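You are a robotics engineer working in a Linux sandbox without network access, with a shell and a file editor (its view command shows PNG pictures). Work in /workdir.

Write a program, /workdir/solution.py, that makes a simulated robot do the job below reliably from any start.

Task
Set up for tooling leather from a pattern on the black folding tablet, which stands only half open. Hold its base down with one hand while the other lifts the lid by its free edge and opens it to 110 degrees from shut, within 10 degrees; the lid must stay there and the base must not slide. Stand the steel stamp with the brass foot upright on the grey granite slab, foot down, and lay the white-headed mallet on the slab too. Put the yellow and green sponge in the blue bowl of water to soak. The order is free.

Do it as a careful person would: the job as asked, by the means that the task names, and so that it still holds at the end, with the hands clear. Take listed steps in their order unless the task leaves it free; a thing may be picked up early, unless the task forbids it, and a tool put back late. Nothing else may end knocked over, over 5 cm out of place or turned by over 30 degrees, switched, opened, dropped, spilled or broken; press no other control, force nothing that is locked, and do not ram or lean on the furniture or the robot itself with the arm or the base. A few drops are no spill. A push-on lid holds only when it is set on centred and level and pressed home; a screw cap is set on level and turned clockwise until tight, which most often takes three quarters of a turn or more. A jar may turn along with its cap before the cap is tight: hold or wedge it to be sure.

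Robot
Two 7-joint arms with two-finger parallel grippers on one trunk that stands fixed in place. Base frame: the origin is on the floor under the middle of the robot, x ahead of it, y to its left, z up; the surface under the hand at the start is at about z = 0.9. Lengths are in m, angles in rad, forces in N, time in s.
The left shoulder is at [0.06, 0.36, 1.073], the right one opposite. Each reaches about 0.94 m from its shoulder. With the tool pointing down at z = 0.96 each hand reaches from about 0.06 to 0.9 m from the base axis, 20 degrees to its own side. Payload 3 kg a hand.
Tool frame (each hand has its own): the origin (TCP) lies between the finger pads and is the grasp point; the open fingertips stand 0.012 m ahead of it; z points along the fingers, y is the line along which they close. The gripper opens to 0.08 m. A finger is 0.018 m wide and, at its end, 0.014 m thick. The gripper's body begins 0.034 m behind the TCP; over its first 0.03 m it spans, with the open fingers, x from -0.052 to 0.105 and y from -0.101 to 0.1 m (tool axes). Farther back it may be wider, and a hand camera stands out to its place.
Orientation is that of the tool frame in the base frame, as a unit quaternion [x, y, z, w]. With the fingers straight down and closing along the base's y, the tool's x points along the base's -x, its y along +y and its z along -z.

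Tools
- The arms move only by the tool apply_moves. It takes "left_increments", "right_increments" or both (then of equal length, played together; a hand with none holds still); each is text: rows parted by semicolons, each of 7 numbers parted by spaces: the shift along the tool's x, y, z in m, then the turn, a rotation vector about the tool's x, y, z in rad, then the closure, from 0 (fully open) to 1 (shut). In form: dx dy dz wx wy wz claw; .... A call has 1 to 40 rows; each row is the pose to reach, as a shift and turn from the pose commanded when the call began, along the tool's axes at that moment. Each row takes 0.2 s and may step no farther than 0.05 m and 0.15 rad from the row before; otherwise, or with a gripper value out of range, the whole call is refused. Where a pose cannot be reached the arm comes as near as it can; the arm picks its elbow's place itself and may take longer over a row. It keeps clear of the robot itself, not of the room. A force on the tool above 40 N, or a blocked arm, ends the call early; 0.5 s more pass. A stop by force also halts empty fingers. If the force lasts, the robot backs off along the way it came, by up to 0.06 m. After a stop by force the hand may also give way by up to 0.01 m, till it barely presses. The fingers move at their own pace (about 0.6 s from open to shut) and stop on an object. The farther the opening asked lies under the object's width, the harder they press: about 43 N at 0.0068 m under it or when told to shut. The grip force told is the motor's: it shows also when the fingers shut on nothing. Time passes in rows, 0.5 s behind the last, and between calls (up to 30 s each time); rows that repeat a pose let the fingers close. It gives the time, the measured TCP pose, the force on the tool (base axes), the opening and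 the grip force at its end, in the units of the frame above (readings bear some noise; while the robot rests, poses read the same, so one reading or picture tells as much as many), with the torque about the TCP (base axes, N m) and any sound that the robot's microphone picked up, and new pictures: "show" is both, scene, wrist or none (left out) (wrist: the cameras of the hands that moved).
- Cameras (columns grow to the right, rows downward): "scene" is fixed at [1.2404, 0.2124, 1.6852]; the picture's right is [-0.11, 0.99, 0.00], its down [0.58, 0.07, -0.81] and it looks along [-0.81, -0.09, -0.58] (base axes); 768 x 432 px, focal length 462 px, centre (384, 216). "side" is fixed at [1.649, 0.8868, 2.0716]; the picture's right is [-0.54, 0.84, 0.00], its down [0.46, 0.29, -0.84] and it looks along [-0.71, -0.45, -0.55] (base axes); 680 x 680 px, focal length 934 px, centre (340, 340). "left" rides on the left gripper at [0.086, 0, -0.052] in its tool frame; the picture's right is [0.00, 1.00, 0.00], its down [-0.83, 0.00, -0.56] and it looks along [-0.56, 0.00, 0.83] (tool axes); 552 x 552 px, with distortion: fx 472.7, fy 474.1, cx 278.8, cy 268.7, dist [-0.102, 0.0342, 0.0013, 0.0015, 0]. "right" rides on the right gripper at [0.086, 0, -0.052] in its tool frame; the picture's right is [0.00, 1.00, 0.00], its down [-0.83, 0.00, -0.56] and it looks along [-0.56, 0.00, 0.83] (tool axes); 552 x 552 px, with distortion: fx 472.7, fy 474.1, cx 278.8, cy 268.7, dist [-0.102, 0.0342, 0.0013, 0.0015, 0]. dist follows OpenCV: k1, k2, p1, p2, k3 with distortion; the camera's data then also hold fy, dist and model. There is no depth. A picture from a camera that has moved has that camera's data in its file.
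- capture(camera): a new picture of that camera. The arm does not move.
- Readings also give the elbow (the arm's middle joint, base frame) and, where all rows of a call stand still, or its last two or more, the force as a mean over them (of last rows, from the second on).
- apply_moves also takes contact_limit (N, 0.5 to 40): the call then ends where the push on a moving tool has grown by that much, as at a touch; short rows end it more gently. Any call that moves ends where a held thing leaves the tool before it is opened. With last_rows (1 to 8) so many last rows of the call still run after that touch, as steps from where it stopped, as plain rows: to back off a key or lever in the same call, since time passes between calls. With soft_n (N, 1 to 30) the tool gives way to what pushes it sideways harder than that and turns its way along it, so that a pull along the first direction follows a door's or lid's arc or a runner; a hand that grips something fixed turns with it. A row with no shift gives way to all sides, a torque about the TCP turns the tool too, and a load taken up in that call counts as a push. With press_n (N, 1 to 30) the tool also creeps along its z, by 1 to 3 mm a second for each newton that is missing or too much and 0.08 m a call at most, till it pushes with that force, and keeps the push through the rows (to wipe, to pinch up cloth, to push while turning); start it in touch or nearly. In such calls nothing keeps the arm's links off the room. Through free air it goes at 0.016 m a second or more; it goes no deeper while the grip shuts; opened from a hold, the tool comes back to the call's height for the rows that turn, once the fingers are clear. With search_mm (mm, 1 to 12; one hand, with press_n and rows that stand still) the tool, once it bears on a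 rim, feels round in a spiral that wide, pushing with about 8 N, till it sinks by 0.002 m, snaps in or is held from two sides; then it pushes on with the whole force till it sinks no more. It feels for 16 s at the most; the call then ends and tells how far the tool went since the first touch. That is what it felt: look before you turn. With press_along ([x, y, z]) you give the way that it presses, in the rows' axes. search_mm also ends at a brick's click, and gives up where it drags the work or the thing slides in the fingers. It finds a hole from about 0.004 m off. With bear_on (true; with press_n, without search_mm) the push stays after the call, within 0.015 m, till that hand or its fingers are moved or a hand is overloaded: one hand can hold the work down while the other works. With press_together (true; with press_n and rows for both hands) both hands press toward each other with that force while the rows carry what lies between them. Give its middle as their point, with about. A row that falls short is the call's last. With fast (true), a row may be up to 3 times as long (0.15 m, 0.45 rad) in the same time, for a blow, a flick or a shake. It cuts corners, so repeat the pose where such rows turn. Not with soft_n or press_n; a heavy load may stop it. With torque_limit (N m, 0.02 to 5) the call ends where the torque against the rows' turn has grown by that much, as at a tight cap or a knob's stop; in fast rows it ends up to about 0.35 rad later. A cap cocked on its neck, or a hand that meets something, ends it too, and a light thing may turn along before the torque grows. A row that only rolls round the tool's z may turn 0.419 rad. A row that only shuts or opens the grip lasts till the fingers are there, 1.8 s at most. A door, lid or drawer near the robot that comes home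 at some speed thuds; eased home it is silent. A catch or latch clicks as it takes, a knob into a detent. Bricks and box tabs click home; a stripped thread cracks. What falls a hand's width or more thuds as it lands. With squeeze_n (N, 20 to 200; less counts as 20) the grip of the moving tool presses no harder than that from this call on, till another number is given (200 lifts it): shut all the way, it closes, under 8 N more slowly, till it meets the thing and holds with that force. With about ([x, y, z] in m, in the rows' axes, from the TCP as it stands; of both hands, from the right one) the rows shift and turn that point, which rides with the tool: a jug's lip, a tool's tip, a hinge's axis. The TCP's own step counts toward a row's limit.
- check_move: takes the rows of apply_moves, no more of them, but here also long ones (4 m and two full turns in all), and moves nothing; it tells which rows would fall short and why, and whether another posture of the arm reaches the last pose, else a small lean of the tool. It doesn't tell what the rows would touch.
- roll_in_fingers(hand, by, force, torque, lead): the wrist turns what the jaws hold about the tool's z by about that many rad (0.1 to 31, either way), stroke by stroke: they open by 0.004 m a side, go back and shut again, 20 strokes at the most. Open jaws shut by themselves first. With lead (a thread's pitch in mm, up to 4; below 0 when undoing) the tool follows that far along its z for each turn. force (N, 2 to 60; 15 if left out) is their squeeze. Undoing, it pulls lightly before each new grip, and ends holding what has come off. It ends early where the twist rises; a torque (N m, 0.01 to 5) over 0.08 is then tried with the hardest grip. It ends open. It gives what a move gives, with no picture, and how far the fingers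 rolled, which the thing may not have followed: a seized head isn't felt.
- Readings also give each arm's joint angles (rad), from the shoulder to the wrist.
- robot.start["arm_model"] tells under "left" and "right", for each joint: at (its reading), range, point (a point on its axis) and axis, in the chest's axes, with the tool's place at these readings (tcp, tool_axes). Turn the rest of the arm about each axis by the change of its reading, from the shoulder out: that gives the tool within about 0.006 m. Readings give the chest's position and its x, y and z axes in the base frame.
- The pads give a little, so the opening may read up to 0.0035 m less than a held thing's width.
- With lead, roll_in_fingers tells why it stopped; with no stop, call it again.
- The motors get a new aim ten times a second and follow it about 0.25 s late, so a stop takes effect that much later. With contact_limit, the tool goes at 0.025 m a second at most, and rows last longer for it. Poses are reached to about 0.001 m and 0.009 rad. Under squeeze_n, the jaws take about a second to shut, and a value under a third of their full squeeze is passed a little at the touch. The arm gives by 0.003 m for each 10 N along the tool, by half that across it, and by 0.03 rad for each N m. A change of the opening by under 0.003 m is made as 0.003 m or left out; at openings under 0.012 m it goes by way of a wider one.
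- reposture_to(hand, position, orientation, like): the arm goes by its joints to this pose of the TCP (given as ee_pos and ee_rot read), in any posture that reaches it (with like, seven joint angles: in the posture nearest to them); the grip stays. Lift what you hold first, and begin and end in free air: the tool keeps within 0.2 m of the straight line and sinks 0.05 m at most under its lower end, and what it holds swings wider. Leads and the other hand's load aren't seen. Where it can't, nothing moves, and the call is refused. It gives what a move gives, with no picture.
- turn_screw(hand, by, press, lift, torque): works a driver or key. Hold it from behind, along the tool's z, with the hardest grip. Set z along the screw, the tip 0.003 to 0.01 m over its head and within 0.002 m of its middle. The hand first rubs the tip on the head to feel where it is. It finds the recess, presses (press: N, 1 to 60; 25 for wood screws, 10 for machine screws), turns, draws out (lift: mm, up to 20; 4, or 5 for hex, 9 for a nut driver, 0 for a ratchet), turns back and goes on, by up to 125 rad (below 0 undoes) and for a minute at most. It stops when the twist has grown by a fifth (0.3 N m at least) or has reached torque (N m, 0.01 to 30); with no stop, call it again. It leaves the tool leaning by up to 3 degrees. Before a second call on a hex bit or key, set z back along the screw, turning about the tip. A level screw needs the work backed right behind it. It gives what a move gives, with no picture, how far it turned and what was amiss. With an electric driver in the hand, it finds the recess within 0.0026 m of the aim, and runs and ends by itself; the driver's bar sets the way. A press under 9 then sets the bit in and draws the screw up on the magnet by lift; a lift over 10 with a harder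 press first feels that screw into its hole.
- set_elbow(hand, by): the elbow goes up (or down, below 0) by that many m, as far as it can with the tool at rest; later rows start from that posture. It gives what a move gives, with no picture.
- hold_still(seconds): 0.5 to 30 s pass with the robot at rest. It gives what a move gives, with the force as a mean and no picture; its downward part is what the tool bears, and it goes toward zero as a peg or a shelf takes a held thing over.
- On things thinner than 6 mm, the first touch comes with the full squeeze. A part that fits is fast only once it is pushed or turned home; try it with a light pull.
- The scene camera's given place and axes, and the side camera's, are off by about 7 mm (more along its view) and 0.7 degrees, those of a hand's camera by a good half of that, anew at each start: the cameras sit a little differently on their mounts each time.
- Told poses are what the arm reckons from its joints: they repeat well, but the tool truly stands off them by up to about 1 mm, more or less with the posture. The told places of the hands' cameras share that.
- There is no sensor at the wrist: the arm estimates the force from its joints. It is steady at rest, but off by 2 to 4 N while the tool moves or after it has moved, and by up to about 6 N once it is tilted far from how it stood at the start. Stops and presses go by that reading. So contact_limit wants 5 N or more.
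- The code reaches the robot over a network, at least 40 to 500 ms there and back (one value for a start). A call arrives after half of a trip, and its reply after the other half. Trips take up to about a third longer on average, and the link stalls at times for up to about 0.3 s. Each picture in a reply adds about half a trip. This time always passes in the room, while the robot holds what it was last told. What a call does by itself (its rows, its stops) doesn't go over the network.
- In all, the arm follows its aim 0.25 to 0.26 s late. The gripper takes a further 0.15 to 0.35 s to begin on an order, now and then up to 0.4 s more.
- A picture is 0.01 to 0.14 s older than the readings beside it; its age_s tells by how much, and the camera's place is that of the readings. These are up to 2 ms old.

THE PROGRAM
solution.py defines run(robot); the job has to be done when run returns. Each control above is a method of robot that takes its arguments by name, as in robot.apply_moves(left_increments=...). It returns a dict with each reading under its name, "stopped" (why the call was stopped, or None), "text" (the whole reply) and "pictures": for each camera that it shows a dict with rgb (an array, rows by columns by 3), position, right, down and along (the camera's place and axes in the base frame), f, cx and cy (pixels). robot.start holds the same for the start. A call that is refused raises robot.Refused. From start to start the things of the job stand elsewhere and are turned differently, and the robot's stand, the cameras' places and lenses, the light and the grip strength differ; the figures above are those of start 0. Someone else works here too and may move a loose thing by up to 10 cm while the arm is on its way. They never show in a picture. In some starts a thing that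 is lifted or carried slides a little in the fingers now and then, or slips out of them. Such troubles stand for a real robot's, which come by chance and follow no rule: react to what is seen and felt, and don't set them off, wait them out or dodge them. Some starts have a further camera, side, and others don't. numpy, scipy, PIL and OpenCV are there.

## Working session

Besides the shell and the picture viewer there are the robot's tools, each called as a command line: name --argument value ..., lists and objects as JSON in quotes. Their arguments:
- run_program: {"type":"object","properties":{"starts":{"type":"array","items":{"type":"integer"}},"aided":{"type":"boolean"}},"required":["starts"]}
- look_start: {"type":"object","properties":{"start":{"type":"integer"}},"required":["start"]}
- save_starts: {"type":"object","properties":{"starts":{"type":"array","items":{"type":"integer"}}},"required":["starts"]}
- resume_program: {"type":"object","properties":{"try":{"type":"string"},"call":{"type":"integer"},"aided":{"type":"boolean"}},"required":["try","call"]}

Start 0 reads:
time: 0.0
left_ee_pos: [0.4763, 0.2008, 1.3376]
left_ee_rot: [0.0, 1.0, 0.0, 0.0]
left_wrist_force: [0.0, 0.0, 0.0]
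left_torque: [0.0, 0.0, 0.0]
left_gripper_width: 0.08
left_grip_force: 0.0
left_joint angles: [0.134, -0.284, 0.182, 1.682, 0.052, 1.738, 0.318]
left_elbow: [0.0469, 0.3469, 1.3991]
right_ee_pos: [0.5305, -0.1529, 1.2823]
right_ee_rot: [0.0, 1.0, 0.001, 0.0]
right_wrist_force: [0.0, 0.0, 0.0]
right_torque: [0.0, 0.0, 0.0]
right_gripper_width: 0.08
right_grip_force: 0.0
right_joint angles: [0.318, -0.12, 0.089, 1.663, 0.012, 1.597, 0.405]
right_elbow: [0.0989, -0.3389, 1.3972]
chest position: [-0.0, -0.0, 1.0731]
chest axes: [[1.0, -0.0002, 0.0], [0.0002, 1.0, 0.0], [0.0, 0.0, 1.0]]
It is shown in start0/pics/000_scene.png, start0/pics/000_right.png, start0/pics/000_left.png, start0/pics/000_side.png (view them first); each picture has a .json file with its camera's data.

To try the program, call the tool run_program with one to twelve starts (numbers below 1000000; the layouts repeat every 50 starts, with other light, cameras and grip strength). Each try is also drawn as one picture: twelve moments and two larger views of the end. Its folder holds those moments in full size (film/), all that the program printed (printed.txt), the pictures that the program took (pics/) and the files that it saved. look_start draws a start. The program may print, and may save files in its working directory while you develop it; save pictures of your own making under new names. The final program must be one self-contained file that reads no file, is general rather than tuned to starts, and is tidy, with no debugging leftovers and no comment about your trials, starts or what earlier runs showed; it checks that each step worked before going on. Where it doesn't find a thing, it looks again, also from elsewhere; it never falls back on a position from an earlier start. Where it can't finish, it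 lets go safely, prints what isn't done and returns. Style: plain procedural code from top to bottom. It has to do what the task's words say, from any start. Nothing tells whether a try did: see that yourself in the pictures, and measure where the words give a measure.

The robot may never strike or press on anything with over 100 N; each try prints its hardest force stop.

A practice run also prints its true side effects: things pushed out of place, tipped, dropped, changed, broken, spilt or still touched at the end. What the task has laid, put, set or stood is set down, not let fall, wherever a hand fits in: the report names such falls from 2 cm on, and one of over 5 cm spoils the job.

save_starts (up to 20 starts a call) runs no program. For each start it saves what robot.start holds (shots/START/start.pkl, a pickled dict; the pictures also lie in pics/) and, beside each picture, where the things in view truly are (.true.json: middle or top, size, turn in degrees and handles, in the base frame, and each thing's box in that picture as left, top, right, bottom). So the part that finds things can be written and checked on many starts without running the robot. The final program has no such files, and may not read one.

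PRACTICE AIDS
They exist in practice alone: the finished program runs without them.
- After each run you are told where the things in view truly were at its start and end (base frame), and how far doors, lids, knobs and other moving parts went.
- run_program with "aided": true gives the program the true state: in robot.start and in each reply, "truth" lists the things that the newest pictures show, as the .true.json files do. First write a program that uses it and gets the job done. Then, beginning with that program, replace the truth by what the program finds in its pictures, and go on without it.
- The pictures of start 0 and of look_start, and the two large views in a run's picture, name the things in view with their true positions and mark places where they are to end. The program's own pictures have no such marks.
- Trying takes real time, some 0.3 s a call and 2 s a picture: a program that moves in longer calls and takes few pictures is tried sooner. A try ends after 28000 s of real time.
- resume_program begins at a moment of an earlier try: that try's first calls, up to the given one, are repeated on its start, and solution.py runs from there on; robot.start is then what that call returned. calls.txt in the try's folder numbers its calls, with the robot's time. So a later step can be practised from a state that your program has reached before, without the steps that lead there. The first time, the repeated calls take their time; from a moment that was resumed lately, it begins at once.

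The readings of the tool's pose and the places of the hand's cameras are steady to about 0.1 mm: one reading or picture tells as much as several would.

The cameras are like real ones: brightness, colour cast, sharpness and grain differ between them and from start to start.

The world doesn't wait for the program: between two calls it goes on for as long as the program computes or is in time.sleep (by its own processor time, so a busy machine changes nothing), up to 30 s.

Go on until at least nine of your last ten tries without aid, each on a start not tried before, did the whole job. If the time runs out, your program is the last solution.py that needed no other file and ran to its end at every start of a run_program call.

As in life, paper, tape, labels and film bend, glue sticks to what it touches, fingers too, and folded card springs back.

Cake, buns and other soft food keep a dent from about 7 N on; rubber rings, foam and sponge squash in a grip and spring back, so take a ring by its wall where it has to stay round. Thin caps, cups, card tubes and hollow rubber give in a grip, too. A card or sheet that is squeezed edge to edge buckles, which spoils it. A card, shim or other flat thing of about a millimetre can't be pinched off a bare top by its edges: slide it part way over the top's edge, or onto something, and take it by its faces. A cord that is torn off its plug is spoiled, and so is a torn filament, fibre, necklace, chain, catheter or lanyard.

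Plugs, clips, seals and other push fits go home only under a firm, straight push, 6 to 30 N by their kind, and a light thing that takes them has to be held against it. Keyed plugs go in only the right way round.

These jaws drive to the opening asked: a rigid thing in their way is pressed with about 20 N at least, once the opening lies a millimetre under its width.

```bash
cd /workdir; ls -laR . | head -50; cat start0/pics/*.json; nproc; free -g; python3 -c "import numpy, scipy, cv2, PIL; print(numpy.__version__, scipy.__version__, cv2.__version__, PIL.__version__)"; python3 --version; pip list 2>/dev/null
```

```text
.:
total 16
drwxr-xr-x  4 agent agent 4096 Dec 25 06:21 .
drwxr-xr-x 22 root  root  4096 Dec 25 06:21 ..
drwxr-xr-x  2 agent agent 4096 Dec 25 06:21 pics
drwxr-xr-x  3 agent agent 4096 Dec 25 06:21 start0

./pics:
total 8
drwxr-xr-x 2 agent agent 4096 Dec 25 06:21 .
drwxr-xr-x 4 agent agent 4096 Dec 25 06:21 ..

./start0:
total 12
drwxr-xr-x 3 agent agent 4096 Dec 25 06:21 .
drwxr-xr-x 4 agent agent 4096 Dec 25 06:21 ..
drwxr-xr-x 2 agent agent 4096 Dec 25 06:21 pics

./start0/pics:
total 2252
drwxr-xr-x 2 agent agent   4096 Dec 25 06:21 .
drwxr-xr-x 3 agent agent   4096 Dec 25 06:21 ..
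-rw-r--r-- 1 agent agent    271 Jan  1  1970 000_left.json
-rw-r--r-- 1 agent agent 451961 Jan  1  1970 000_left.png
-rw-r--r-- 1 agent agent    274 Jan  1  1970 000_right.json
-rw-r--r-- 1 agent agent 441169 Jan  1  1970 000_right.png
-rw-r--r-- 1 agent agent    197 Jan  1  1970 000_scene.json
-rw-r--r-- 1 agent agent 581581 Jan  1  1970 000_scene.png
-rw-r--r-- 1 agent agent    194 Jan  1  1970 000_side.json
-rw-r--r-- 1 agent agent 802214 Jan  1  1970 000_side.png
{"position": [0.3898, 0.2007, 1.3887], "right": [0.0002, 1.0, 0.0013], "down": [0.8266, -0.0008, 0.5627], "along": [0.5627, 0.001, -0.8266], "f": 472.7, "cx": 278.8, "cy": 268.7, "fy": 474.1, "dist": [-0.102, 0.0342, 0.0013, 0.0015, 0], "model": "radial", "age_s": 0.049}{"position": [0.4439, -0.1528, 1.3354], "right": [-0.0008, 1.0, 0.0043], "down": [0.8269, -0.0017, 0.5624], "along": [0.5624, 0.0039, -0.8269], "f": 472.7, "cx": 278.8, "cy": 268.7, "fy": 474.1, "dist": [-0.102, 0.0342, 0.0013, 0.0015, 0], "model": "radial", "age_s": 0.033}{"position": [1.2404, 0.2124, 1.6852], "right": [-0.1141, 0.9935, 0.0], "down": [0.5802, 0.0666, -0.8117], "along": [-0.8064, -0.0926, -0.584], "f": 461.9, "cx": 384.0, "cy": 216.0, "age_s": 0.019}{"position": [1.649, 0.8868, 2.0716], "right": [-0.5388, 0.8424, 0.0], "down": [0.461, 0.2948, -0.837], "along": [-0.7051, -0.451, -0.5472], "f": 934.1, "cx": 340.0, "cy": 340.0, "age_s": 0.042}2
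               total        used        free      shared  buff/cache   available
Mem:               3           0           3           0           0           3
Swap:              0           0           0
2.3.5 1.16.1 4.12.0 12.3.0
Python 3.13.15
```

View /workdir/start0/pics/000_scene.png

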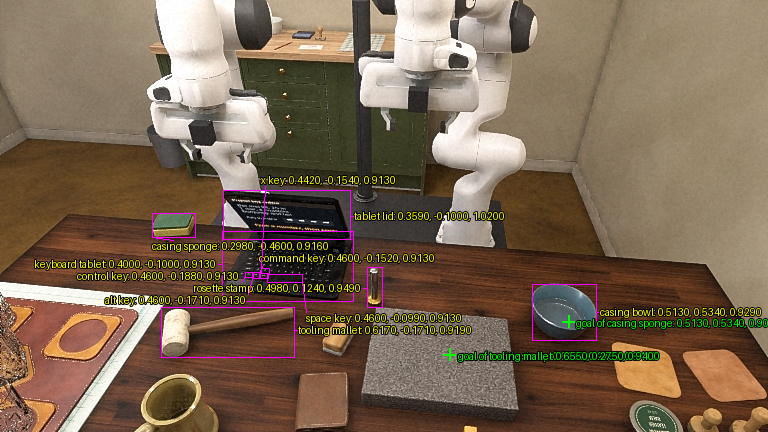

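View /workdir/start0/pics/000_right.png

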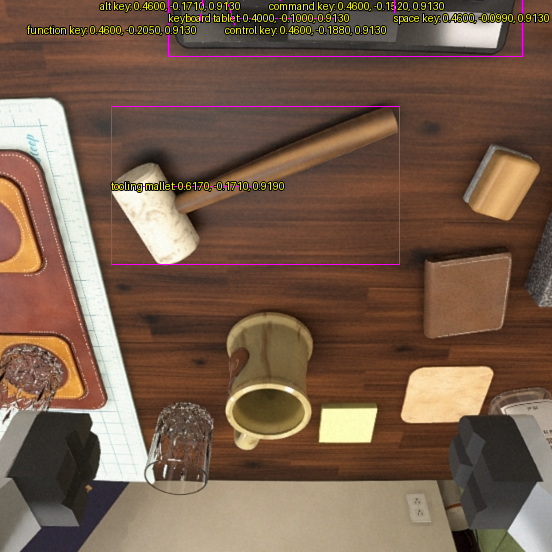

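View /workdir/start0/pics/000_left.png

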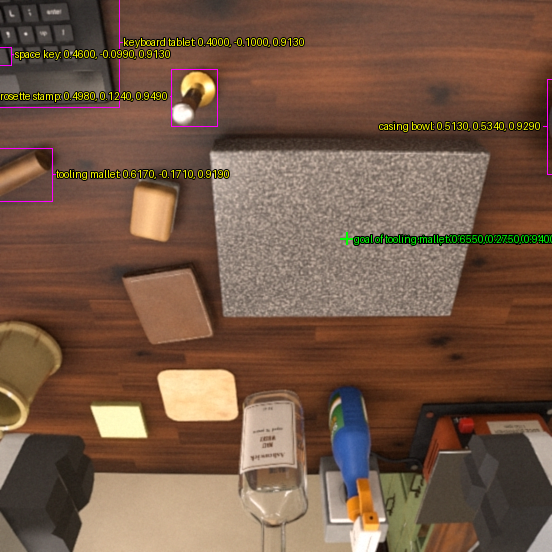

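View /workdir/start0/pics/000_side.png

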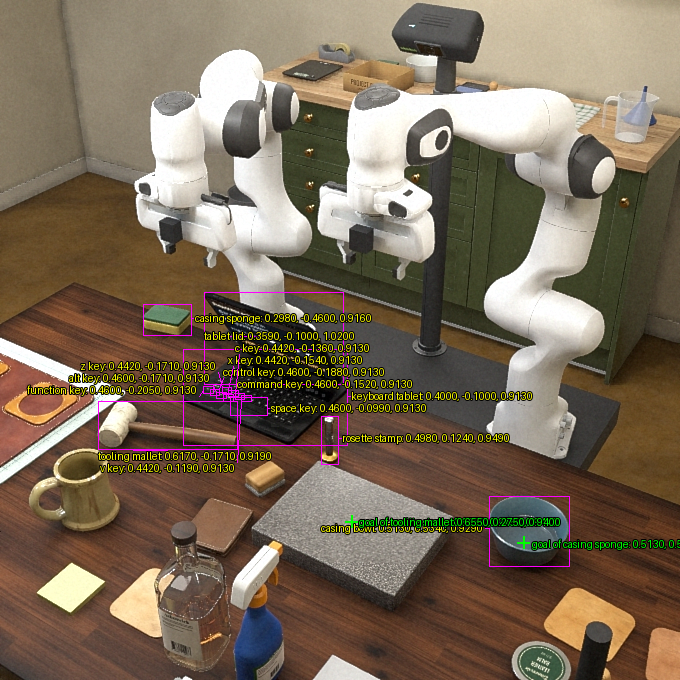

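save_starts --starts '[0,1,2,3,4,5,6,7,8,9,10,11,12,13,14,15,16,17,18,19]'

```text
shots/0: start.pkl, pics/000_scene.true.json, pics/000_right.true.json, pics/000_left.true.json, pics/000_side.true.json
shots/1: start.pkl, pics/000_scene.true.json, pics/000_right.true.json, pics/000_left.true.json, pics/000_side.true.json
shots/2: start.pkl, pics/000_scene.true.json, pics/000_right.true.json, pics/000_left.true.json, pics/000_side.true.json
shots/3: start.pkl, pics/000_scene.true.json, pics/000_right.true.json, pics/000_left.true.json, pics/000_side.true.json
shots/4: start.pkl, pics/000_scene.true.json, pics/000_right.true.json, pics/000_left.true.json, pics/000_side.true.json
shots/5: start.pkl, pics/000_scene.true.json, pics/000_right.true.json, pics/000_left.true.json, pics/000_side.true.json
shots/6: start.pkl, pics/000_scene.true.json, pics/000_right.true.json, pics/000_left.true.json, pics/000_side.true.json
shots/7: start.pkl, pics/000_scene.true.json, pics/000_right.true.json, pics/000_left.true.json, pics/000_side.true.json
shots/8: start.pkl, pics/000_scene.true.json, pics/000_right.true.json, pics/000_left.true.json, pics/000_side.true.json
shots/9: start.pkl, pics/000_scene.true.json, pics/000_right.true.json, pics/000_left.true.json, pics/000_side.true.json
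shots/10: start.pkl, pics/000_scene.true.json, pics/000_right.true.json, pics/000_left.true.json, pics/000_side.true.json
shots/11: start.pkl, pics/000_scene.true.json, pics/000_right.true.json, pics/000_left.true.json, pics/000_side.true.json
shots/12: start.pkl, pics/000_scene.true.json, pics/000_right.true.json, pics/000_left.true.json, pics/000_side.true.json
shots/13: start.pkl, pics/000_scene.true.json, pics/000_right.true.json, pics/000_left.true.json, pics/000_side.true.json
shots/14: start.pkl, pics/000_scene.true.json, pics/000_right.true.json, pics/000_left.true.json, pics/000_side.true.json
shots/15: start.pkl, pics/000_scene.true.json, pics/000_right.true.json, pics/000_left.true.json, pics/000_side.true.json
shots/16: start.pkl, pics/000_scene.true.json, pics/000_right.true.json, pics/000_left.true.json, pics/000_side.true.json
shots/17: start.pkl, pics/000_scene.true.json, pics/000_right.true.json, pics/000_left.true.json, pics/000_side.true.json
shots/18: start.pkl, pics/000_scene.true.json, pics/000_right.true.json, pics/000_left.true.json, pics/000_side.true.json
shots/19: start.pkl, pics/000_scene.true.json, pics/000_right.true.json, pics/000_left.true.json, pics/000_side.true.json
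```

```bash
cd /workdir; ls -R shots/0 shots/1; cat shots/0/pics/000_scene.true.json; echo; python3 -c "
import pickle
s=pickle.load(open('shots/0/start.pkl','rb'))
for k,v in s.items():
    if k=='pictures':
        for c,p in v.items(): print(c,{a:(b if a!='rgb' else b.shape) for a,b in p.items()})
    else: print(k,':',v)
"
```

```text
shots/0:
pics
start.pkl

shots/0/pics:
000_left.json
000_left.png
000_left.true.json
000_right.json
000_right.png
000_right.true.json
000_scene.json
000_scene.png
000_scene.true.json
000_side.json
000_side.png
000_side.true.json

shots/1:
pics
start.pkl

shots/1/pics:
000_left.json
000_left.png
000_left.true.json
000_right.json
000_right.png
000_right.true.json
000_scene.json
000_scene.png
000_scene.true.json
000_side.json
000_side.png
000_side.true.json
{"time_s": 0.0, "things": [{"name": "keyboard tablet", "centre": [0.4, -0.1, 0.913], "size": [0.28, 0.219, 0.026], "yaw": -90.0, "tilt": 0, "foot_top_z": [0.9, 0.925], "box": [222, 231, 353, 301]}, {"name": "tablet lid", "centre": [0.359, -0.1, 1.02], "handles": [[0.416, -0.1, 1.118]], "moves": "turns", "axis": [0.0, -1.0, 0.0], "pivot": [0.301, -0.1, 0.921], "now": 59.8, "shut_open": [0.0, 126.0], "box": [223, 190, 350, 239]}, {"name": "rosette stamp", "centre": [0.498, 0.124, 0.949], "size": [0.034, 0.034, 0.099], "yaw": -2.0, "tilt": 0, "foot_top_z": [0.9, 0.999], "box": [367, 267, 382, 307]}, {"name": "granite tooling slab", "top": [0.655, 0.275, 0.94], "size": [0.26, 0.19], "yaw": -90.0}, {"name": "tooling mallet", "centre": [0.617, -0.171, 0.919], "size": [0.265, 0.09, 0.05], "yaw": -67.0, "tilt": 3, "foot_top_z": [0.887, 0.951], "handles": [[0.591, -0.109, 0.915]], "box": [161, 307, 294, 357]}, {"name": "casing sponge", "centre": [0.298, -0.46, 0.916], "corners": [[0.337, -0.498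, 0.903], [0.318, -0.41, 0.917], [0.259, -0.423, 0.929], [0.278, -0.51, 0.903]], "top_z": 0.932, "box": [152, 213, 195, 237]}, {"name": "casing bowl", "centre": [0.513, 0.534, 0.929], "size": [0.132, 0.129, 0.057], "yaw": -172.0, "tilt": 0, "foot_top_z": [0.9, 0.957], "box": [532, 284, 596, 340]}, {"name": "command key", "centre": [0.46, -0.152, 0.913], "handles": [[0.46, -0.152, 0.914]], "moves": "slides", "axis": [0.0, 0.0, -1.0], "now": -0.0, "shut_open": [0.0, 0.002], "box": [259, 273, 268, 278]}, {"name": "alt key", "centre": [0.46, -0.171, 0.913], "handles": [[0.46, -0.171, 0.914]], "moves": "slides", "axis": [0.0, 0.0, -1.0], "now": -0.0, "shut_open": [0.0, 0.002], "box": [252, 272, 260, 278]}, {"name": "control key", "centre": [0.46, -0.188, 0.913], "handles": [[0.46, -0.188, 0.914]], "moves": "slides", "axis": [0.0, 0.0, -1.0], "now": -0.0, "shut_open": [0.0, 0.002], "box": [245, 272, 253, 277]}, {"name": "function key", "centre": [0.46, -0.205, 0.913], "handles": [[0.46, -0.205, 0.914]], "moves": "slides", "axis": [0.0, 0.0, -1.0], "now": -0.0, "shut_open": [0.0, 0.002]}, {"name": "x key", "centre": [0.442, -0.154, 0.913], "handles": [[0.442, -0.154, 0.914]], "moves": "slides", "axis": [0.0, 0.0, -1.0], "now": -0.0, "shut_open": [0.0, 0.002], "box": [261, 268, 269, 273]}, {"name": "space key", "centre": [0.46, -0.099, 0.913], "handles": [[0.46, -0.099, 0.914]], "moves": "slides", "axis": [0.0, 0.0, -1.0], "now": -0.0, "shut_open": [0.0, 0.002], "box": [267, 274, 302, 282]}, {"name": "c key", "centre": [0.442, -0.136, 0.913], "handles": [[0.442, -0.136, 0.914]], "moves": "slides", "axis": [0.0, 0.0, -1.0], "now": -0.0, "shut_open": [0.0, 0.002]}, {"name": "z key", "centre": [0.442, -0.171, 0.913], "handles": [[0.442, -0.171, 0.914]], "moves": "slides", "axis": [0.0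, 0.0, -1.0], "now": -0.0, "shut_open": [0.0, 0.002]}, {"name": "v key", "centre": [0.442, -0.119, 0.913], "handles": [[0.442, -0.119, 0.914]], "moves": "slides", "axis": [0.0, 0.0, -1.0], "now": -0.0, "shut_open": [0.0, 0.002]}]}
stopped : None
text : time: 0.0
left_ee_pos: [0.4763, 0.2008, 1.3376]
left_ee_rot: [0.0, 1.0, 0.0, 0.0]
left_wrist_force: [0.0, 0.0, 0.0]
left_torque: [0.0, 0.0, 0.0]
left_gripper_width: 0.08
left_grip_force: 0.0
left_joint angles: [0.134, -0.284, 0.182, 1.682, 0.052, 1.738, 0.318]
left_elbow: [0.0469, 0.3469, 1.3991]
right_ee_pos: [0.5305, -0.1529, 1.2823]
right_ee_rot: [0.0, 1.0, 0.001, 0.0]
right_wrist_force: [0.0, 0.0, 0.0]
right_torque: [0.0, 0.0, 0.0]
right_gripper_width: 0.08
right_grip_force: 0.0
right_joint angles: [0.318, -0.12, 0.089, 1.663, 0.012, 1.597, 0.405]
right_elbow: [0.0989, -0.3389, 1.3972]
chest position: [-0.0, -0.0, 1.0731]
chest axes: [[1.0, -0.0002, 0.0], [0.0002, 1.0, 0.0], [0.0, 0.0, 1.0]]
time : 0.0
left_ee_pos : [0.4763, 0.2008, 1.3376]
left_ee_rot : [0.0, 1.0, 0.0, 0.0]
left_wrist_force : [0.0, 0.0, 0.0]
left_torque : [0.0, 0.0, 0.0]
left_gripper_width : 0.08
left_grip_force : 0.0
left_joint angles : [0.134, -0.284, 0.182, 1.682, 0.052, 1.738, 0.318]
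left_elbow : [0.0469, 0.3469, 1.3991]
right_ee_pos : [0.5305, -0.1529, 1.2823]
right_ee_rot : [0.0, 1.0, 0.001, 0.0]
right_wrist_force : [0.0, 0.0, 0.0]
right_torque : [0.0, 0.0, 0.0]
right_gripper_width : 0.08
right_grip_force : 0.0
right_joint angles : [0.318, -0.12, 0.089, 1.663, 0.012, 1.597, 0.405]
right_elbow : [0.0989, -0.3389, 1.3972]
chest position : [-0.0, -0.0, 1.0731]
chest axes : [[1.0, -0.0002, 0.0], [0.0002, 1.0, 0.0], [0.0, 0.0, 1.0]]
scene {'position': array([1.2404, 0.2124, 1.6852]), 'right': array([-0.1141,  0.9935,  0.    ]), 'down': array([ 0.5802,  0.0666, -0.8117]), 'along': array([-0.8064, -0.0926, -0.584 ]), 'f': 461.9, 'cx': 384.0, 'cy': 216.0, 'age_s': 0.019, 'rgb': (432, 768, 3)}
right {'position': array([ 0.4439, -0.1528,  1.3354]), 'right': array([-8.0e-04,  1.0e+00,  4.3e-03]), 'down': array([ 0.8269, -0.0017,  0.5624]), 'along': array([ 0.5624,  0.0039, -0.8269]), 'f': 472.7, 'cx': 278.8, 'cy': 268.7, 'fy': 474.1, 'dist': array([-0.102 ,  0.0342,  0.0013,  0.0015,  0.    ]), 'model': 'radial', 'age_s': 0.033, 'rgb': (552, 552, 3)}
left {'position': array([0.3898, 0.2007, 1.3887]), 'right': array([2.0e-04, 1.0e+00, 1.3e-03]), 'down': array([ 8.266e-01, -8.000e-04,  5.627e-01]), 'along': array([ 0.5627,  0.001 , -0.8266]), 'f': 472.7, 'cx': 278.8, 'cy': 268.7, 'fy': 474.1, 'dist': array([-0.102 ,  0.0342,  0.0013,  0.0015,  0.    ]), 'model': 'radial', 'age_s': 0.049, 'rgb': (552, 552, 3)}
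side {'position': array([1.649 , 0.8868, 2.0716]), 'right': array([-0.5388,  0.8424,  0.    ]), 'down': array([ 0.461 ,  0.2948, -0.837 ]), 'along': array([-0.7051, -0.451 , -0.5472]), 'f': 934.1, 'cx': 340.0, 'cy': 340.0, 'age_s': 0.042, 'rgb': (680, 680, 3)}
arm_model : {'left': {'at': [0.13509, -0.28431, 0.18117, 1.68215, 0.05166, 1.73852, 0.31765], 'range': [[-2.86234, 2.86234], [-1.72788, 1.72788], [-2.86234, 2.86234], [0.10472, 3.03687], [-2.86234, 2.86234], [-0.57596, 3.12414], [-3.64774, 2.07694]], 'point': [[0.06, 0.36, 0.0], [0.06, 0.36, 0.0], [-0.0278, 0.3719, 0.3033], [0.0474, 0.3467, 0.3261], [0.3926, 0.2287, 0.4716], [0.3926, 0.2287, 0.4716], [0.4762, 0.2012, 0.3647]], 'axis': [[0.0, 0.0, -1.0], [0.1348, 0.9909, 0.0], [0.2779, -0.0378, -0.9599], [0.3039, 0.9514, 0.0505], [-0.9365, 0.3081, -0.1675], [0.3125, 0.9499, -0.0003], [-0.0004, 0.0005, 1.0]], 'slides': [False, False, False, False, False, False, False], 'tcp': [0.4762, 0.2011, 0.2647], 'tool_axes': [[-1.0, 0.0002, -0.0004], [0.0002, 1.0, -0.0005], [0.0004, -0.0005, -1.0]]}, 'right': {'at': [0.31678, -0.12025, 0.08919, 1.664, 0.01309, 1.59645, 0.40509], 'range': [[-2.86234, 2.86234], [-1.72788, 1.72788], [-2.86234, 2.86234], [0.10472, 3.03687], [-2.86234, 2.86234], [-0.57596, 3.12414], [-3.64774, 2.07694]], 'point': [[0.06, -0.36, 0.0], [0.06, -0.36, 0.0], [0.024, -0.3718, 0.3137], [0.0992, -0.3394, 0.3236], [0.4496, -0.1879, 0.4162], [0.4496, -0.1879, 0.4162], [0.5304, -0.1529, 0.3093]], 'axis': [[0.0, 0.0, 1.0], [-0.3116, 0.9502, 0.0], [-0.1139, -0.0374, 0.9928], [-0.3944, 0.9189, -0.0107], [0.9185, 0.3946, 0.0265], [-0.3948, 0.9188, 0.0024], [-0.0002, 0.0025, -1.0]], 'slides': [False, False, False, False, False, False, False], 'tcp': [0.5304, -0.1527, 0.2093], 'tool_axes': [[-1.0, -0.0007, 0.0002],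 [-0.0007, 1.0, 0.0025], [-0.0002, 0.0025, -1.0]]}}
```

save_starts --starts '[20,21,22,23,24,25,26,27,28,29,30,31,32,33,34,35,36,37,38,39]'

```text
shots/20: start.pkl, pics/000_scene.true.json, pics/000_right.true.json, pics/000_left.true.json, pics/000_side.true.json
shots/21: start.pkl, pics/000_scene.true.json, pics/000_right.true.json, pics/000_left.true.json, pics/000_side.true.json
shots/22: start.pkl, pics/000_scene.true.json, pics/000_right.true.json, pics/000_left.true.json, pics/000_side.true.json
shots/23: start.pkl, pics/000_scene.true.json, pics/000_right.true.json, pics/000_left.true.json, pics/000_side.true.json
shots/24: start.pkl, pics/000_scene.true.json, pics/000_right.true.json, pics/000_left.true.json, pics/000_side.true.json
shots/25: start.pkl, pics/000_scene.true.json, pics/000_right.true.json, pics/000_left.true.json, pics/000_side.true.json
shots/26: start.pkl, pics/000_scene.true.json, pics/000_right.true.json, pics/000_left.true.json, pics/000_side.true.json
shots/27: start.pkl, pics/000_scene.true.json, pics/000_right.true.json, pics/000_left.true.json, pics/000_side.true.json
shots/28: start.pkl, pics/000_scene.true.json, pics/000_right.true.json, pics/000_left.true.json, pics/000_side.true.json
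shots/29: start.pkl, pics/000_scene.true.json, pics/000_right.true.json, pics/000_left.true.json, pics/000_side.true.json
shots/30: start.pkl, pics/000_scene.true.json, pics/000_right.true.json, pics/000_left.true.json, pics/000_side.true.json
shots/31: start.pkl, pics/000_scene.true.json, pics/000_right.true.json, pics/000_left.true.json, pics/000_side.true.json
shots/32: start.pkl, pics/000_scene.true.json, pics/000_right.true.json, pics/000_left.true.json, pics/000_side.true.json
shots/33: start.pkl, pics/000_scene.true.json, pics/000_right.true.json, pics/000_left.true.json, pics/000_side.true.json
shots/34: start.pkl, pics/000_scene.true.json, pics/000_right.true.json, pics/000_left.true.json, pics/000_side.true.json
shots/35: start.pkl, pics/000_scene.true.json, pics/000_right.true.json, pics/000_left.true.json, pics/000_side.true.json
shots/36: start.pkl, pics/000_scene.true.json, pics/000_right.true.json, pics/000_left.true.json, pics/000_side.true.json
shots/37: start.pkl, pics/000_scene.true.json, pics/000_right.true.json, pics/000_left.true.json, pics/000_side.true.json
shots/38: start.pkl, pics/000_scene.true.json, pics/000_right.true.json, pics/000_left.true.json, pics/000_side.true.json
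shots/39: start.pkl, pics/000_scene.true.json, pics/000_right.true.json, pics/000_left.true.json, pics/000_side.true.json
```

```bash
cd /workdir; mkdir -p dev; cat > dev/truth.py <<'EOF'
import json,glob,pickle,sys
def truth(s):
    d={}
    for f in sorted(glob.glob(f'/workdir/shots/{s}/pics/*.true.json')):
        for t in json.load(open(f))['things']:
            d.setdefault(t['name'],t)
    return d
def start(s): return pickle.load(open(f'/workdir/shots/{s}/start.pkl','rb'))
if __name__=='__main__':
  for s in range(int(sys.argv[1]),int(sys.argv[2])):
    d=truth(s); st=start(s)
    print('---',s,list(st['pictures']), st['left_ee_pos'], st['right_ee_pos'], st['chest position'])
    for k,t in d.items():
        if 'key' in k and 'tablet' not in k: continue
        print('   ',k,{a:b for a,b in t.items() if a not in('name','box','moves','corners')})
EOF
python3 dev/truth.py 1 8
```

```text
--- 1 ['scene', 'right', 'left', 'side'] [0.4591, 0.1565, 1.3668] [0.4533, -0.1718, 1.3548] [0.0001, -0.0001, 1.073]
    keyboard tablet {'centre': [0.351, -0.121, 0.913], 'size': [0.28, 0.219, 0.026], 'yaw': 95.0, 'tilt': 0, 'foot_top_z': [0.9, 0.925]}
    tablet lid {'centre': [0.392, -0.117, 1.02], 'handles': [[0.335, -0.122, 1.118]], 'axis': [-0.09, 1.0, 0.0], 'pivot': [0.449, -0.112, 0.921], 'now': 59.8, 'shut_open': [0.0, 126.0]}
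    rosette stamp {'centre': [0.256, 0.197, 0.949], 'size': [0.034, 0.034, 0.099], 'yaw': 163.0, 'tilt': 0, 'foot_top_z': [0.9, 0.999]}
    granite tooling slab {'top': [0.605, 0.225, 0.94], 'size': [0.26, 0.19], 'yaw': -90.0}
    tooling mallet {'centre': [0.563, -0.247, 0.919], 'size': [0.265, 0.09, 0.05], 'yaw': -86.0, 'tilt': 3, 'foot_top_z': [0.887, 0.951], 'handles': [[0.558, -0.18, 0.915]]}
    casing sponge {'centre': [0.278, -0.442, 0.916], 'top_z': 0.932}
    casing bowl {'centre': [0.314, 0.315, 0.929], 'size': [0.132, 0.129, 0.057], 'yaw': -104.0, 'tilt': 0, 'foot_top_z': [0.9, 0.957]}
--- 2 ['scene', 'right', 'left', 'side'] [0.5237, 0.2688, 1.3271] [0.4644, -0.1401, 1.3373] [0.0, -0.0001, 1.0729]
    keyboard tablet {'centre': [0.381, -0.13, 0.913], 'size': [0.28, 0.219, 0.026], 'yaw': 106.0, 'tilt': 0, 'foot_top_z': [0.9, 0.926]}
    tablet lid {'centre': [0.42, -0.119, 1.02], 'handles': [[0.366, -0.134, 1.118]], 'axis': [-0.27, 0.96, 0.0], 'pivot': [0.476, -0.103, 0.921], 'now': 59.8, 'shut_open': [0.0, 126.0]}
    rosette stamp {'centre': [0.493, 0.177, 0.949], 'size': [0.034, 0.034, 0.099], 'yaw': -119.0, 'tilt': 0, 'foot_top_z': [0.9, 0.999]}
    granite tooling slab {'top': [0.655, 0.275, 0.94], 'size': [0.26, 0.19], 'yaw': -90.0}
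    tooling mallet {'centre': [0.645, -0.146, 0.919], 'size': [0.265, 0.09, 0.05], 'yaw': -98.0, 'tilt': 3, 'foot_top_z': [0.887, 0.951], 'handles': [[0.654, -0.079, 0.915]]}
    casing sponge {'centre': [0.428, -0.402, 0.916], 'top_z': 0.932}
    casing bowl {'centre': [0.412, 0.54, 0.929], 'size': [0.132, 0.129, 0.057], 'yaw': -135.0, 'tilt': 0, 'foot_top_z': [0.9, 0.957]}
--- 3 ['scene', 'right', 'left', 'side'] [0.4993, 0.2134, 1.3497] [0.4825, -0.3, 1.3043] [-0.0001, 0.0001, 1.0731]
    keyboard tablet {'centre': [0.37, -0.109, 0.913], 'size': [0.28, 0.219, 0.026], 'yaw': -3.0, 'tilt': 0, 'foot_top_z': [0.9, 0.925]}
    tablet lid {'centre': [0.368, -0.15, 1.02], 'handles': [[0.371, -0.093, 1.118]], 'axis': [1.0, -0.05, 0.0], 'pivot': [0.365, -0.207, 0.921], 'now': 59.8, 'shut_open': [0.0, 126.0]}
    rosette stamp {'centre': [0.395, 0.046, 0.949], 'size': [0.034, 0.034, 0.099], 'yaw': -65.0, 'tilt': 0, 'foot_top_z': [0.9, 0.999]}
    granite tooling slab {'top': [0.655, 0.275, 0.94], 'size': [0.26, 0.19], 'yaw': -90.0}
    tooling mallet {'centre': [0.59, -0.131, 0.919], 'size': [0.265, 0.09, 0.05], 'yaw': -91.0, 'tilt': 3, 'foot_top_z': [0.887, 0.951], 'handles': [[0.592, -0.064, 0.915]]}
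    casing sponge {'centre': [0.404, -0.588, 0.916], 'top_z': 0.932}
    casing bowl {'centre': [0.336, 0.531, 0.929], 'size': [0.132, 0.129, 0.057], 'yaw': 146.0, 'tilt': 0, 'foot_top_z': [0.9, 0.957]}
--- 4 ['scene', 'right', 'left', 'side'] [0.4343, 0.339, 1.3825] [0.5765, -0.1518, 1.2895] [0.0001, 0.0001, 1.073]
    keyboard tablet {'centre': [0.425, 0.014, 0.913], 'size': [0.28, 0.219, 0.026], 'yaw': -96.0, 'tilt': 0, 'foot_top_z': [0.9, 0.925]}
    tablet lid {'centre': [0.384, 0.018, 1.02], 'handles': [[0.441, 0.012, 1.118]], 'axis': [-0.1, -0.99, 0.0], 'pivot': [0.327, 0.024, 0.921], 'now': 59.8, 'shut_open': [0.0, 126.0]}
    rosette stamp {'centre': [0.469, 0.203, 0.949], 'size': [0.034, 0.034, 0.099], 'yaw': -32.0, 'tilt': 0, 'foot_top_z': [0.9, 0.999]}
    granite tooling slab {'top': [0.705, 0.325, 0.94], 'size': [0.26, 0.19], 'yaw': -90.0}
    tooling mallet {'centre': [0.7, -0.09, 0.919], 'size': [0.265, 0.09, 0.05], 'yaw': -49.0, 'tilt': 3, 'foot_top_z': [0.887, 0.951], 'handles': [[0.656, -0.039, 0.915]]}
    casing sponge {'centre': [0.41, -0.24, 0.916], 'top_z': 0.932}
    casing bowl {'centre': [0.39, 0.469, 0.929], 'size': [0.132, 0.129, 0.057], 'yaw': 52.0, 'tilt': 0, 'foot_top_z': [0.9, 0.957]}
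--- 5 ['scene', 'right', 'left', 'side'] [0.5591, 0.1889, 1.3018] [0.4509, -0.179, 1.3264] [0.0, 0.0001, 1.0731]
    keyboard tablet {'centre': [0.35, -0.1, 0.913], 'size': [0.28, 0.219, 0.026], 'yaw': -90.0, 'tilt': 0, 'foot_top_z': [0.9, 0.925]}
    tablet lid {'centre': [0.309, -0.1, 1.02], 'handles': [[0.366, -0.1, 1.118]], 'axis': [0.0, -1.0, 0.0], 'pivot': [0.251, -0.1, 0.921], 'now': 59.8, 'shut_open': [0.0, 126.0]}
    rosette stamp {'centre': [0.474, 0.077, 0.949], 'size': [0.034, 0.034, 0.099], 'yaw': -76.0, 'tilt': 0, 'foot_top_z': [0.9, 0.999]}
    granite tooling slab {'top': [0.605, 0.275, 0.94], 'size': [0.26, 0.19], 'yaw': -90.0}
    tooling mallet {'centre': [0.57, -0.141, 0.919], 'size': [0.265, 0.09, 0.05], 'yaw': -73.0, 'tilt': 3, 'foot_top_z': [0.887, 0.951], 'handles': [[0.55, -0.077, 0.915]]}
    casing sponge {'centre': [0.307, -0.347, 0.916], 'top_z': 0.932}
    casing bowl {'centre': [0.361, 0.141, 0.929], 'size': [0.132, 0.129, 0.057], 'yaw': 96.0, 'tilt': 0, 'foot_top_z': [0.9, 0.957]}
    lid {'centre': [0.925, 0.195, 1.139], 'size': [0.036, 0.036, 0.014], 'yaw': -80.0, 'tilt': 0, 'foot_top_z': [1.132, 1.146]}
    glass cleaner trigger {'centre': [0.874, 0.305, 1.08], 'handles': [[0.868, 0.305, 1.075]], 'axis': [0.0, -1.0, 0.0], 'pivot': [0.879, 0.305, 1.103], 'now': -0.0, 'shut_open': [0.0, 20.0]}
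    felt buffing block {'centre': [0.575, 0.065, 0.916], 'size': [0.062, 0.044, 0.032], 'yaw': -15.0, 'tilt': 0, 'foot_top_z': [0.9, 0.932]}
--- 6 ['scene', 'right', 'left', 'side'] [0.507, 0.2819, 1.2935] [0.5414, -0.1559, 1.3126] [-0.0001, 0.0001, 1.073]
    keyboard tablet {'centre': [0.379, -0.041, 0.913], 'size': [0.28, 0.219, 0.026], 'yaw': -106.0, 'tilt': 0, 'foot_top_z': [0.9, 0.925]}
    tablet lid {'centre': [0.339, -0.03, 1.02], 'handles': [[0.394, -0.045, 1.118]], 'axis': [-0.27, -0.96, 0.0], 'pivot': [0.284, -0.015, 0.921], 'now': 59.8, 'shut_open': [0.0, 126.0]}
    rosette stamp {'centre': [0.316, 0.267, 0.949], 'size': [0.034, 0.034, 0.099], 'yaw': -52.0, 'tilt': 0, 'foot_top_z': [0.9, 0.999]}
    granite tooling slab {'top': [0.655, 0.275, 0.94], 'size': [0.26, 0.19], 'yaw': -90.0}
    tooling mallet {'centre': [0.652, -0.192, 0.919], 'size': [0.265, 0.09, 0.05], 'yaw': -94.0, 'tilt': 3, 'foot_top_z': [0.887, 0.951], 'handles': [[0.657, -0.125, 0.915]]}
    casing sponge {'centre': [0.396, -0.588, 0.916], 'top_z': 0.932}
    casing bowl {'centre': [0.344, 0.526, 0.929], 'size': [0.132, 0.129, 0.057], 'yaw': -130.0, 'tilt': 0, 'foot_top_z': [0.9, 0.957]}
--- 7 ['scene', 'right', 'left', 'side'] [0.5225, 0.2168, 1.3211] [0.4981, -0.1662, 1.3685] [0.0001, -0.0, 1.073]
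    keyboard tablet {'centre': [0.35, -0.1, 0.913], 'size': [0.28, 0.219, 0.026], 'yaw': -90.0, 'tilt': 0, 'foot_top_z': [0.9, 0.925]}
    tablet lid {'centre': [0.309, -0.1, 1.02], 'handles': [[0.366, -0.1, 1.118]], 'axis': [0.0, -1.0, 0.0], 'pivot': [0.251, -0.1, 0.921], 'now': 59.8, 'shut_open': [0.0, 126.0]}
    rosette stamp {'centre': [0.277, 0.173, 0.949], 'size': [0.034, 0.034, 0.099], 'yaw': 117.0, 'tilt': 0, 'foot_top_z': [0.9, 0.999]}
    granite tooling slab {'top': [0.605, 0.275, 0.94], 'size': [0.26, 0.19], 'yaw': -90.0}
    tooling mallet {'centre': [0.614, -0.171, 0.919], 'size': [0.265, 0.09, 0.05], 'yaw': -110.0, 'tilt': 3, 'foot_top_z': [0.887, 0.951], 'handles': [[0.637, -0.108, 0.915]]}
    casing sponge {'centre': [0.349, -0.311, 0.916], 'top_z': 0.932}
    casing bowl {'centre': [0.407, 0.434, 0.929], 'size': [0.132, 0.129, 0.057], 'yaw': -169.0, 'tilt': 0, 'foot_top_z': [0.9, 0.957]}
    glass cleaner trigger {'centre': [0.874, 0.305, 1.08], 'handles': [[0.868, 0.305, 1.075]], 'axis': [0.0, -1.0, 0.0], 'pivot': [0.879, 0.305, 1.103], 'now': -0.0, 'shut_open': [0.0, 20.0]}
    felt buffing block {'centre': [0.575, 0.065, 0.916], 'size': [0.062, 0.044, 0.032], 'yaw': -15.0, 'tilt': 0, 'foot_top_z': [0.9, 0.932]}
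    lid {'centre': [0.925, 0.195, 1.139], 'size': [0.036, 0.036, 0.014], 'yaw': -80.0, 'tilt': 0, 'foot_top_z': [1.132, 1.146]}
```

save_starts --starts '[40,41,42,43,44,45,46,47,48,49,50,51,52,53,54,55,56,57,58,59]'

```text
shots/40: start.pkl, pics/000_scene.true.json, pics/000_right.true.json, pics/000_left.true.json, pics/000_side.true.json
shots/41: start.pkl, pics/000_scene.true.json, pics/000_right.true.json, pics/000_left.true.json, pics/000_side.true.json
shots/42: start.pkl, pics/000_scene.true.json, pics/000_right.true.json, pics/000_left.true.json, pics/000_side.true.json
shots/43: start.pkl, pics/000_scene.true.json, pics/000_right.true.json, pics/000_left.true.json, pics/000_side.true.json
shots/44: start.pkl, pics/000_scene.true.json, pics/000_right.true.json, pics/000_left.true.json, pics/000_side.true.json
shots/45: start.pkl, pics/000_scene.true.json, pics/000_right.true.json, pics/000_left.true.json, pics/000_side.true.json
shots/46: start.pkl, pics/000_scene.true.json, pics/000_right.true.json, pics/000_left.true.json, pics/000_side.true.json
shots/47: start.pkl, pics/000_scene.true.json, pics/000_right.true.json, pics/000_left.true.json, pics/000_side.true.json
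shots/48: start.pkl, pics/000_scene.true.json, pics/000_right.true.json, pics/000_left.true.json, pics/000_side.true.json
shots/49: start.pkl, pics/000_scene.true.json, pics/000_right.true.json, pics/000_left.true.json, pics/000_side.true.json
shots/50: start.pkl, pics/000_scene.true.json, pics/000_right.true.json, pics/000_left.true.json, pics/000_side.true.json
shots/51: start.pkl, pics/000_scene.true.json, pics/000_right.true.json, pics/000_left.true.json, pics/000_side.true.json
shots/52: start.pkl, pics/000_scene.true.json, pics/000_right.true.json, pics/000_left.true.json, pics/000_side.true.json
shots/53: start.pkl, pics/000_scene.true.json, pics/000_right.true.json, pics/000_left.true.json, pics/000_side.true.json
shots/54: start.pkl, pics/000_scene.true.json, pics/000_right.true.json, pics/000_left.true.json, pics/000_side.true.json
shots/55: start.pkl, pics/000_scene.true.json, pics/000_right.true.json, pics/000_left.true.json, pics/000_side.true.json
shots/56: start.pkl, pics/000_scene.true.json, pics/000_right.true.json, pics/000_left.true.json, pics/000_side.true.json
shots/57: start.pkl, pics/000_scene.true.json, pics/000_right.true.json, pics/000_left.true.json, pics/000_side.true.json
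shots/58: start.pkl, pics/000_scene.true.json, pics/000_right.true.json, pics/000_left.true.json, pics/000_side.true.json
shots/59: start.pkl, pics/000_scene.true.json, pics/000_right.true.json, pics/000_left.true.json, pics/000_side.true.json
```

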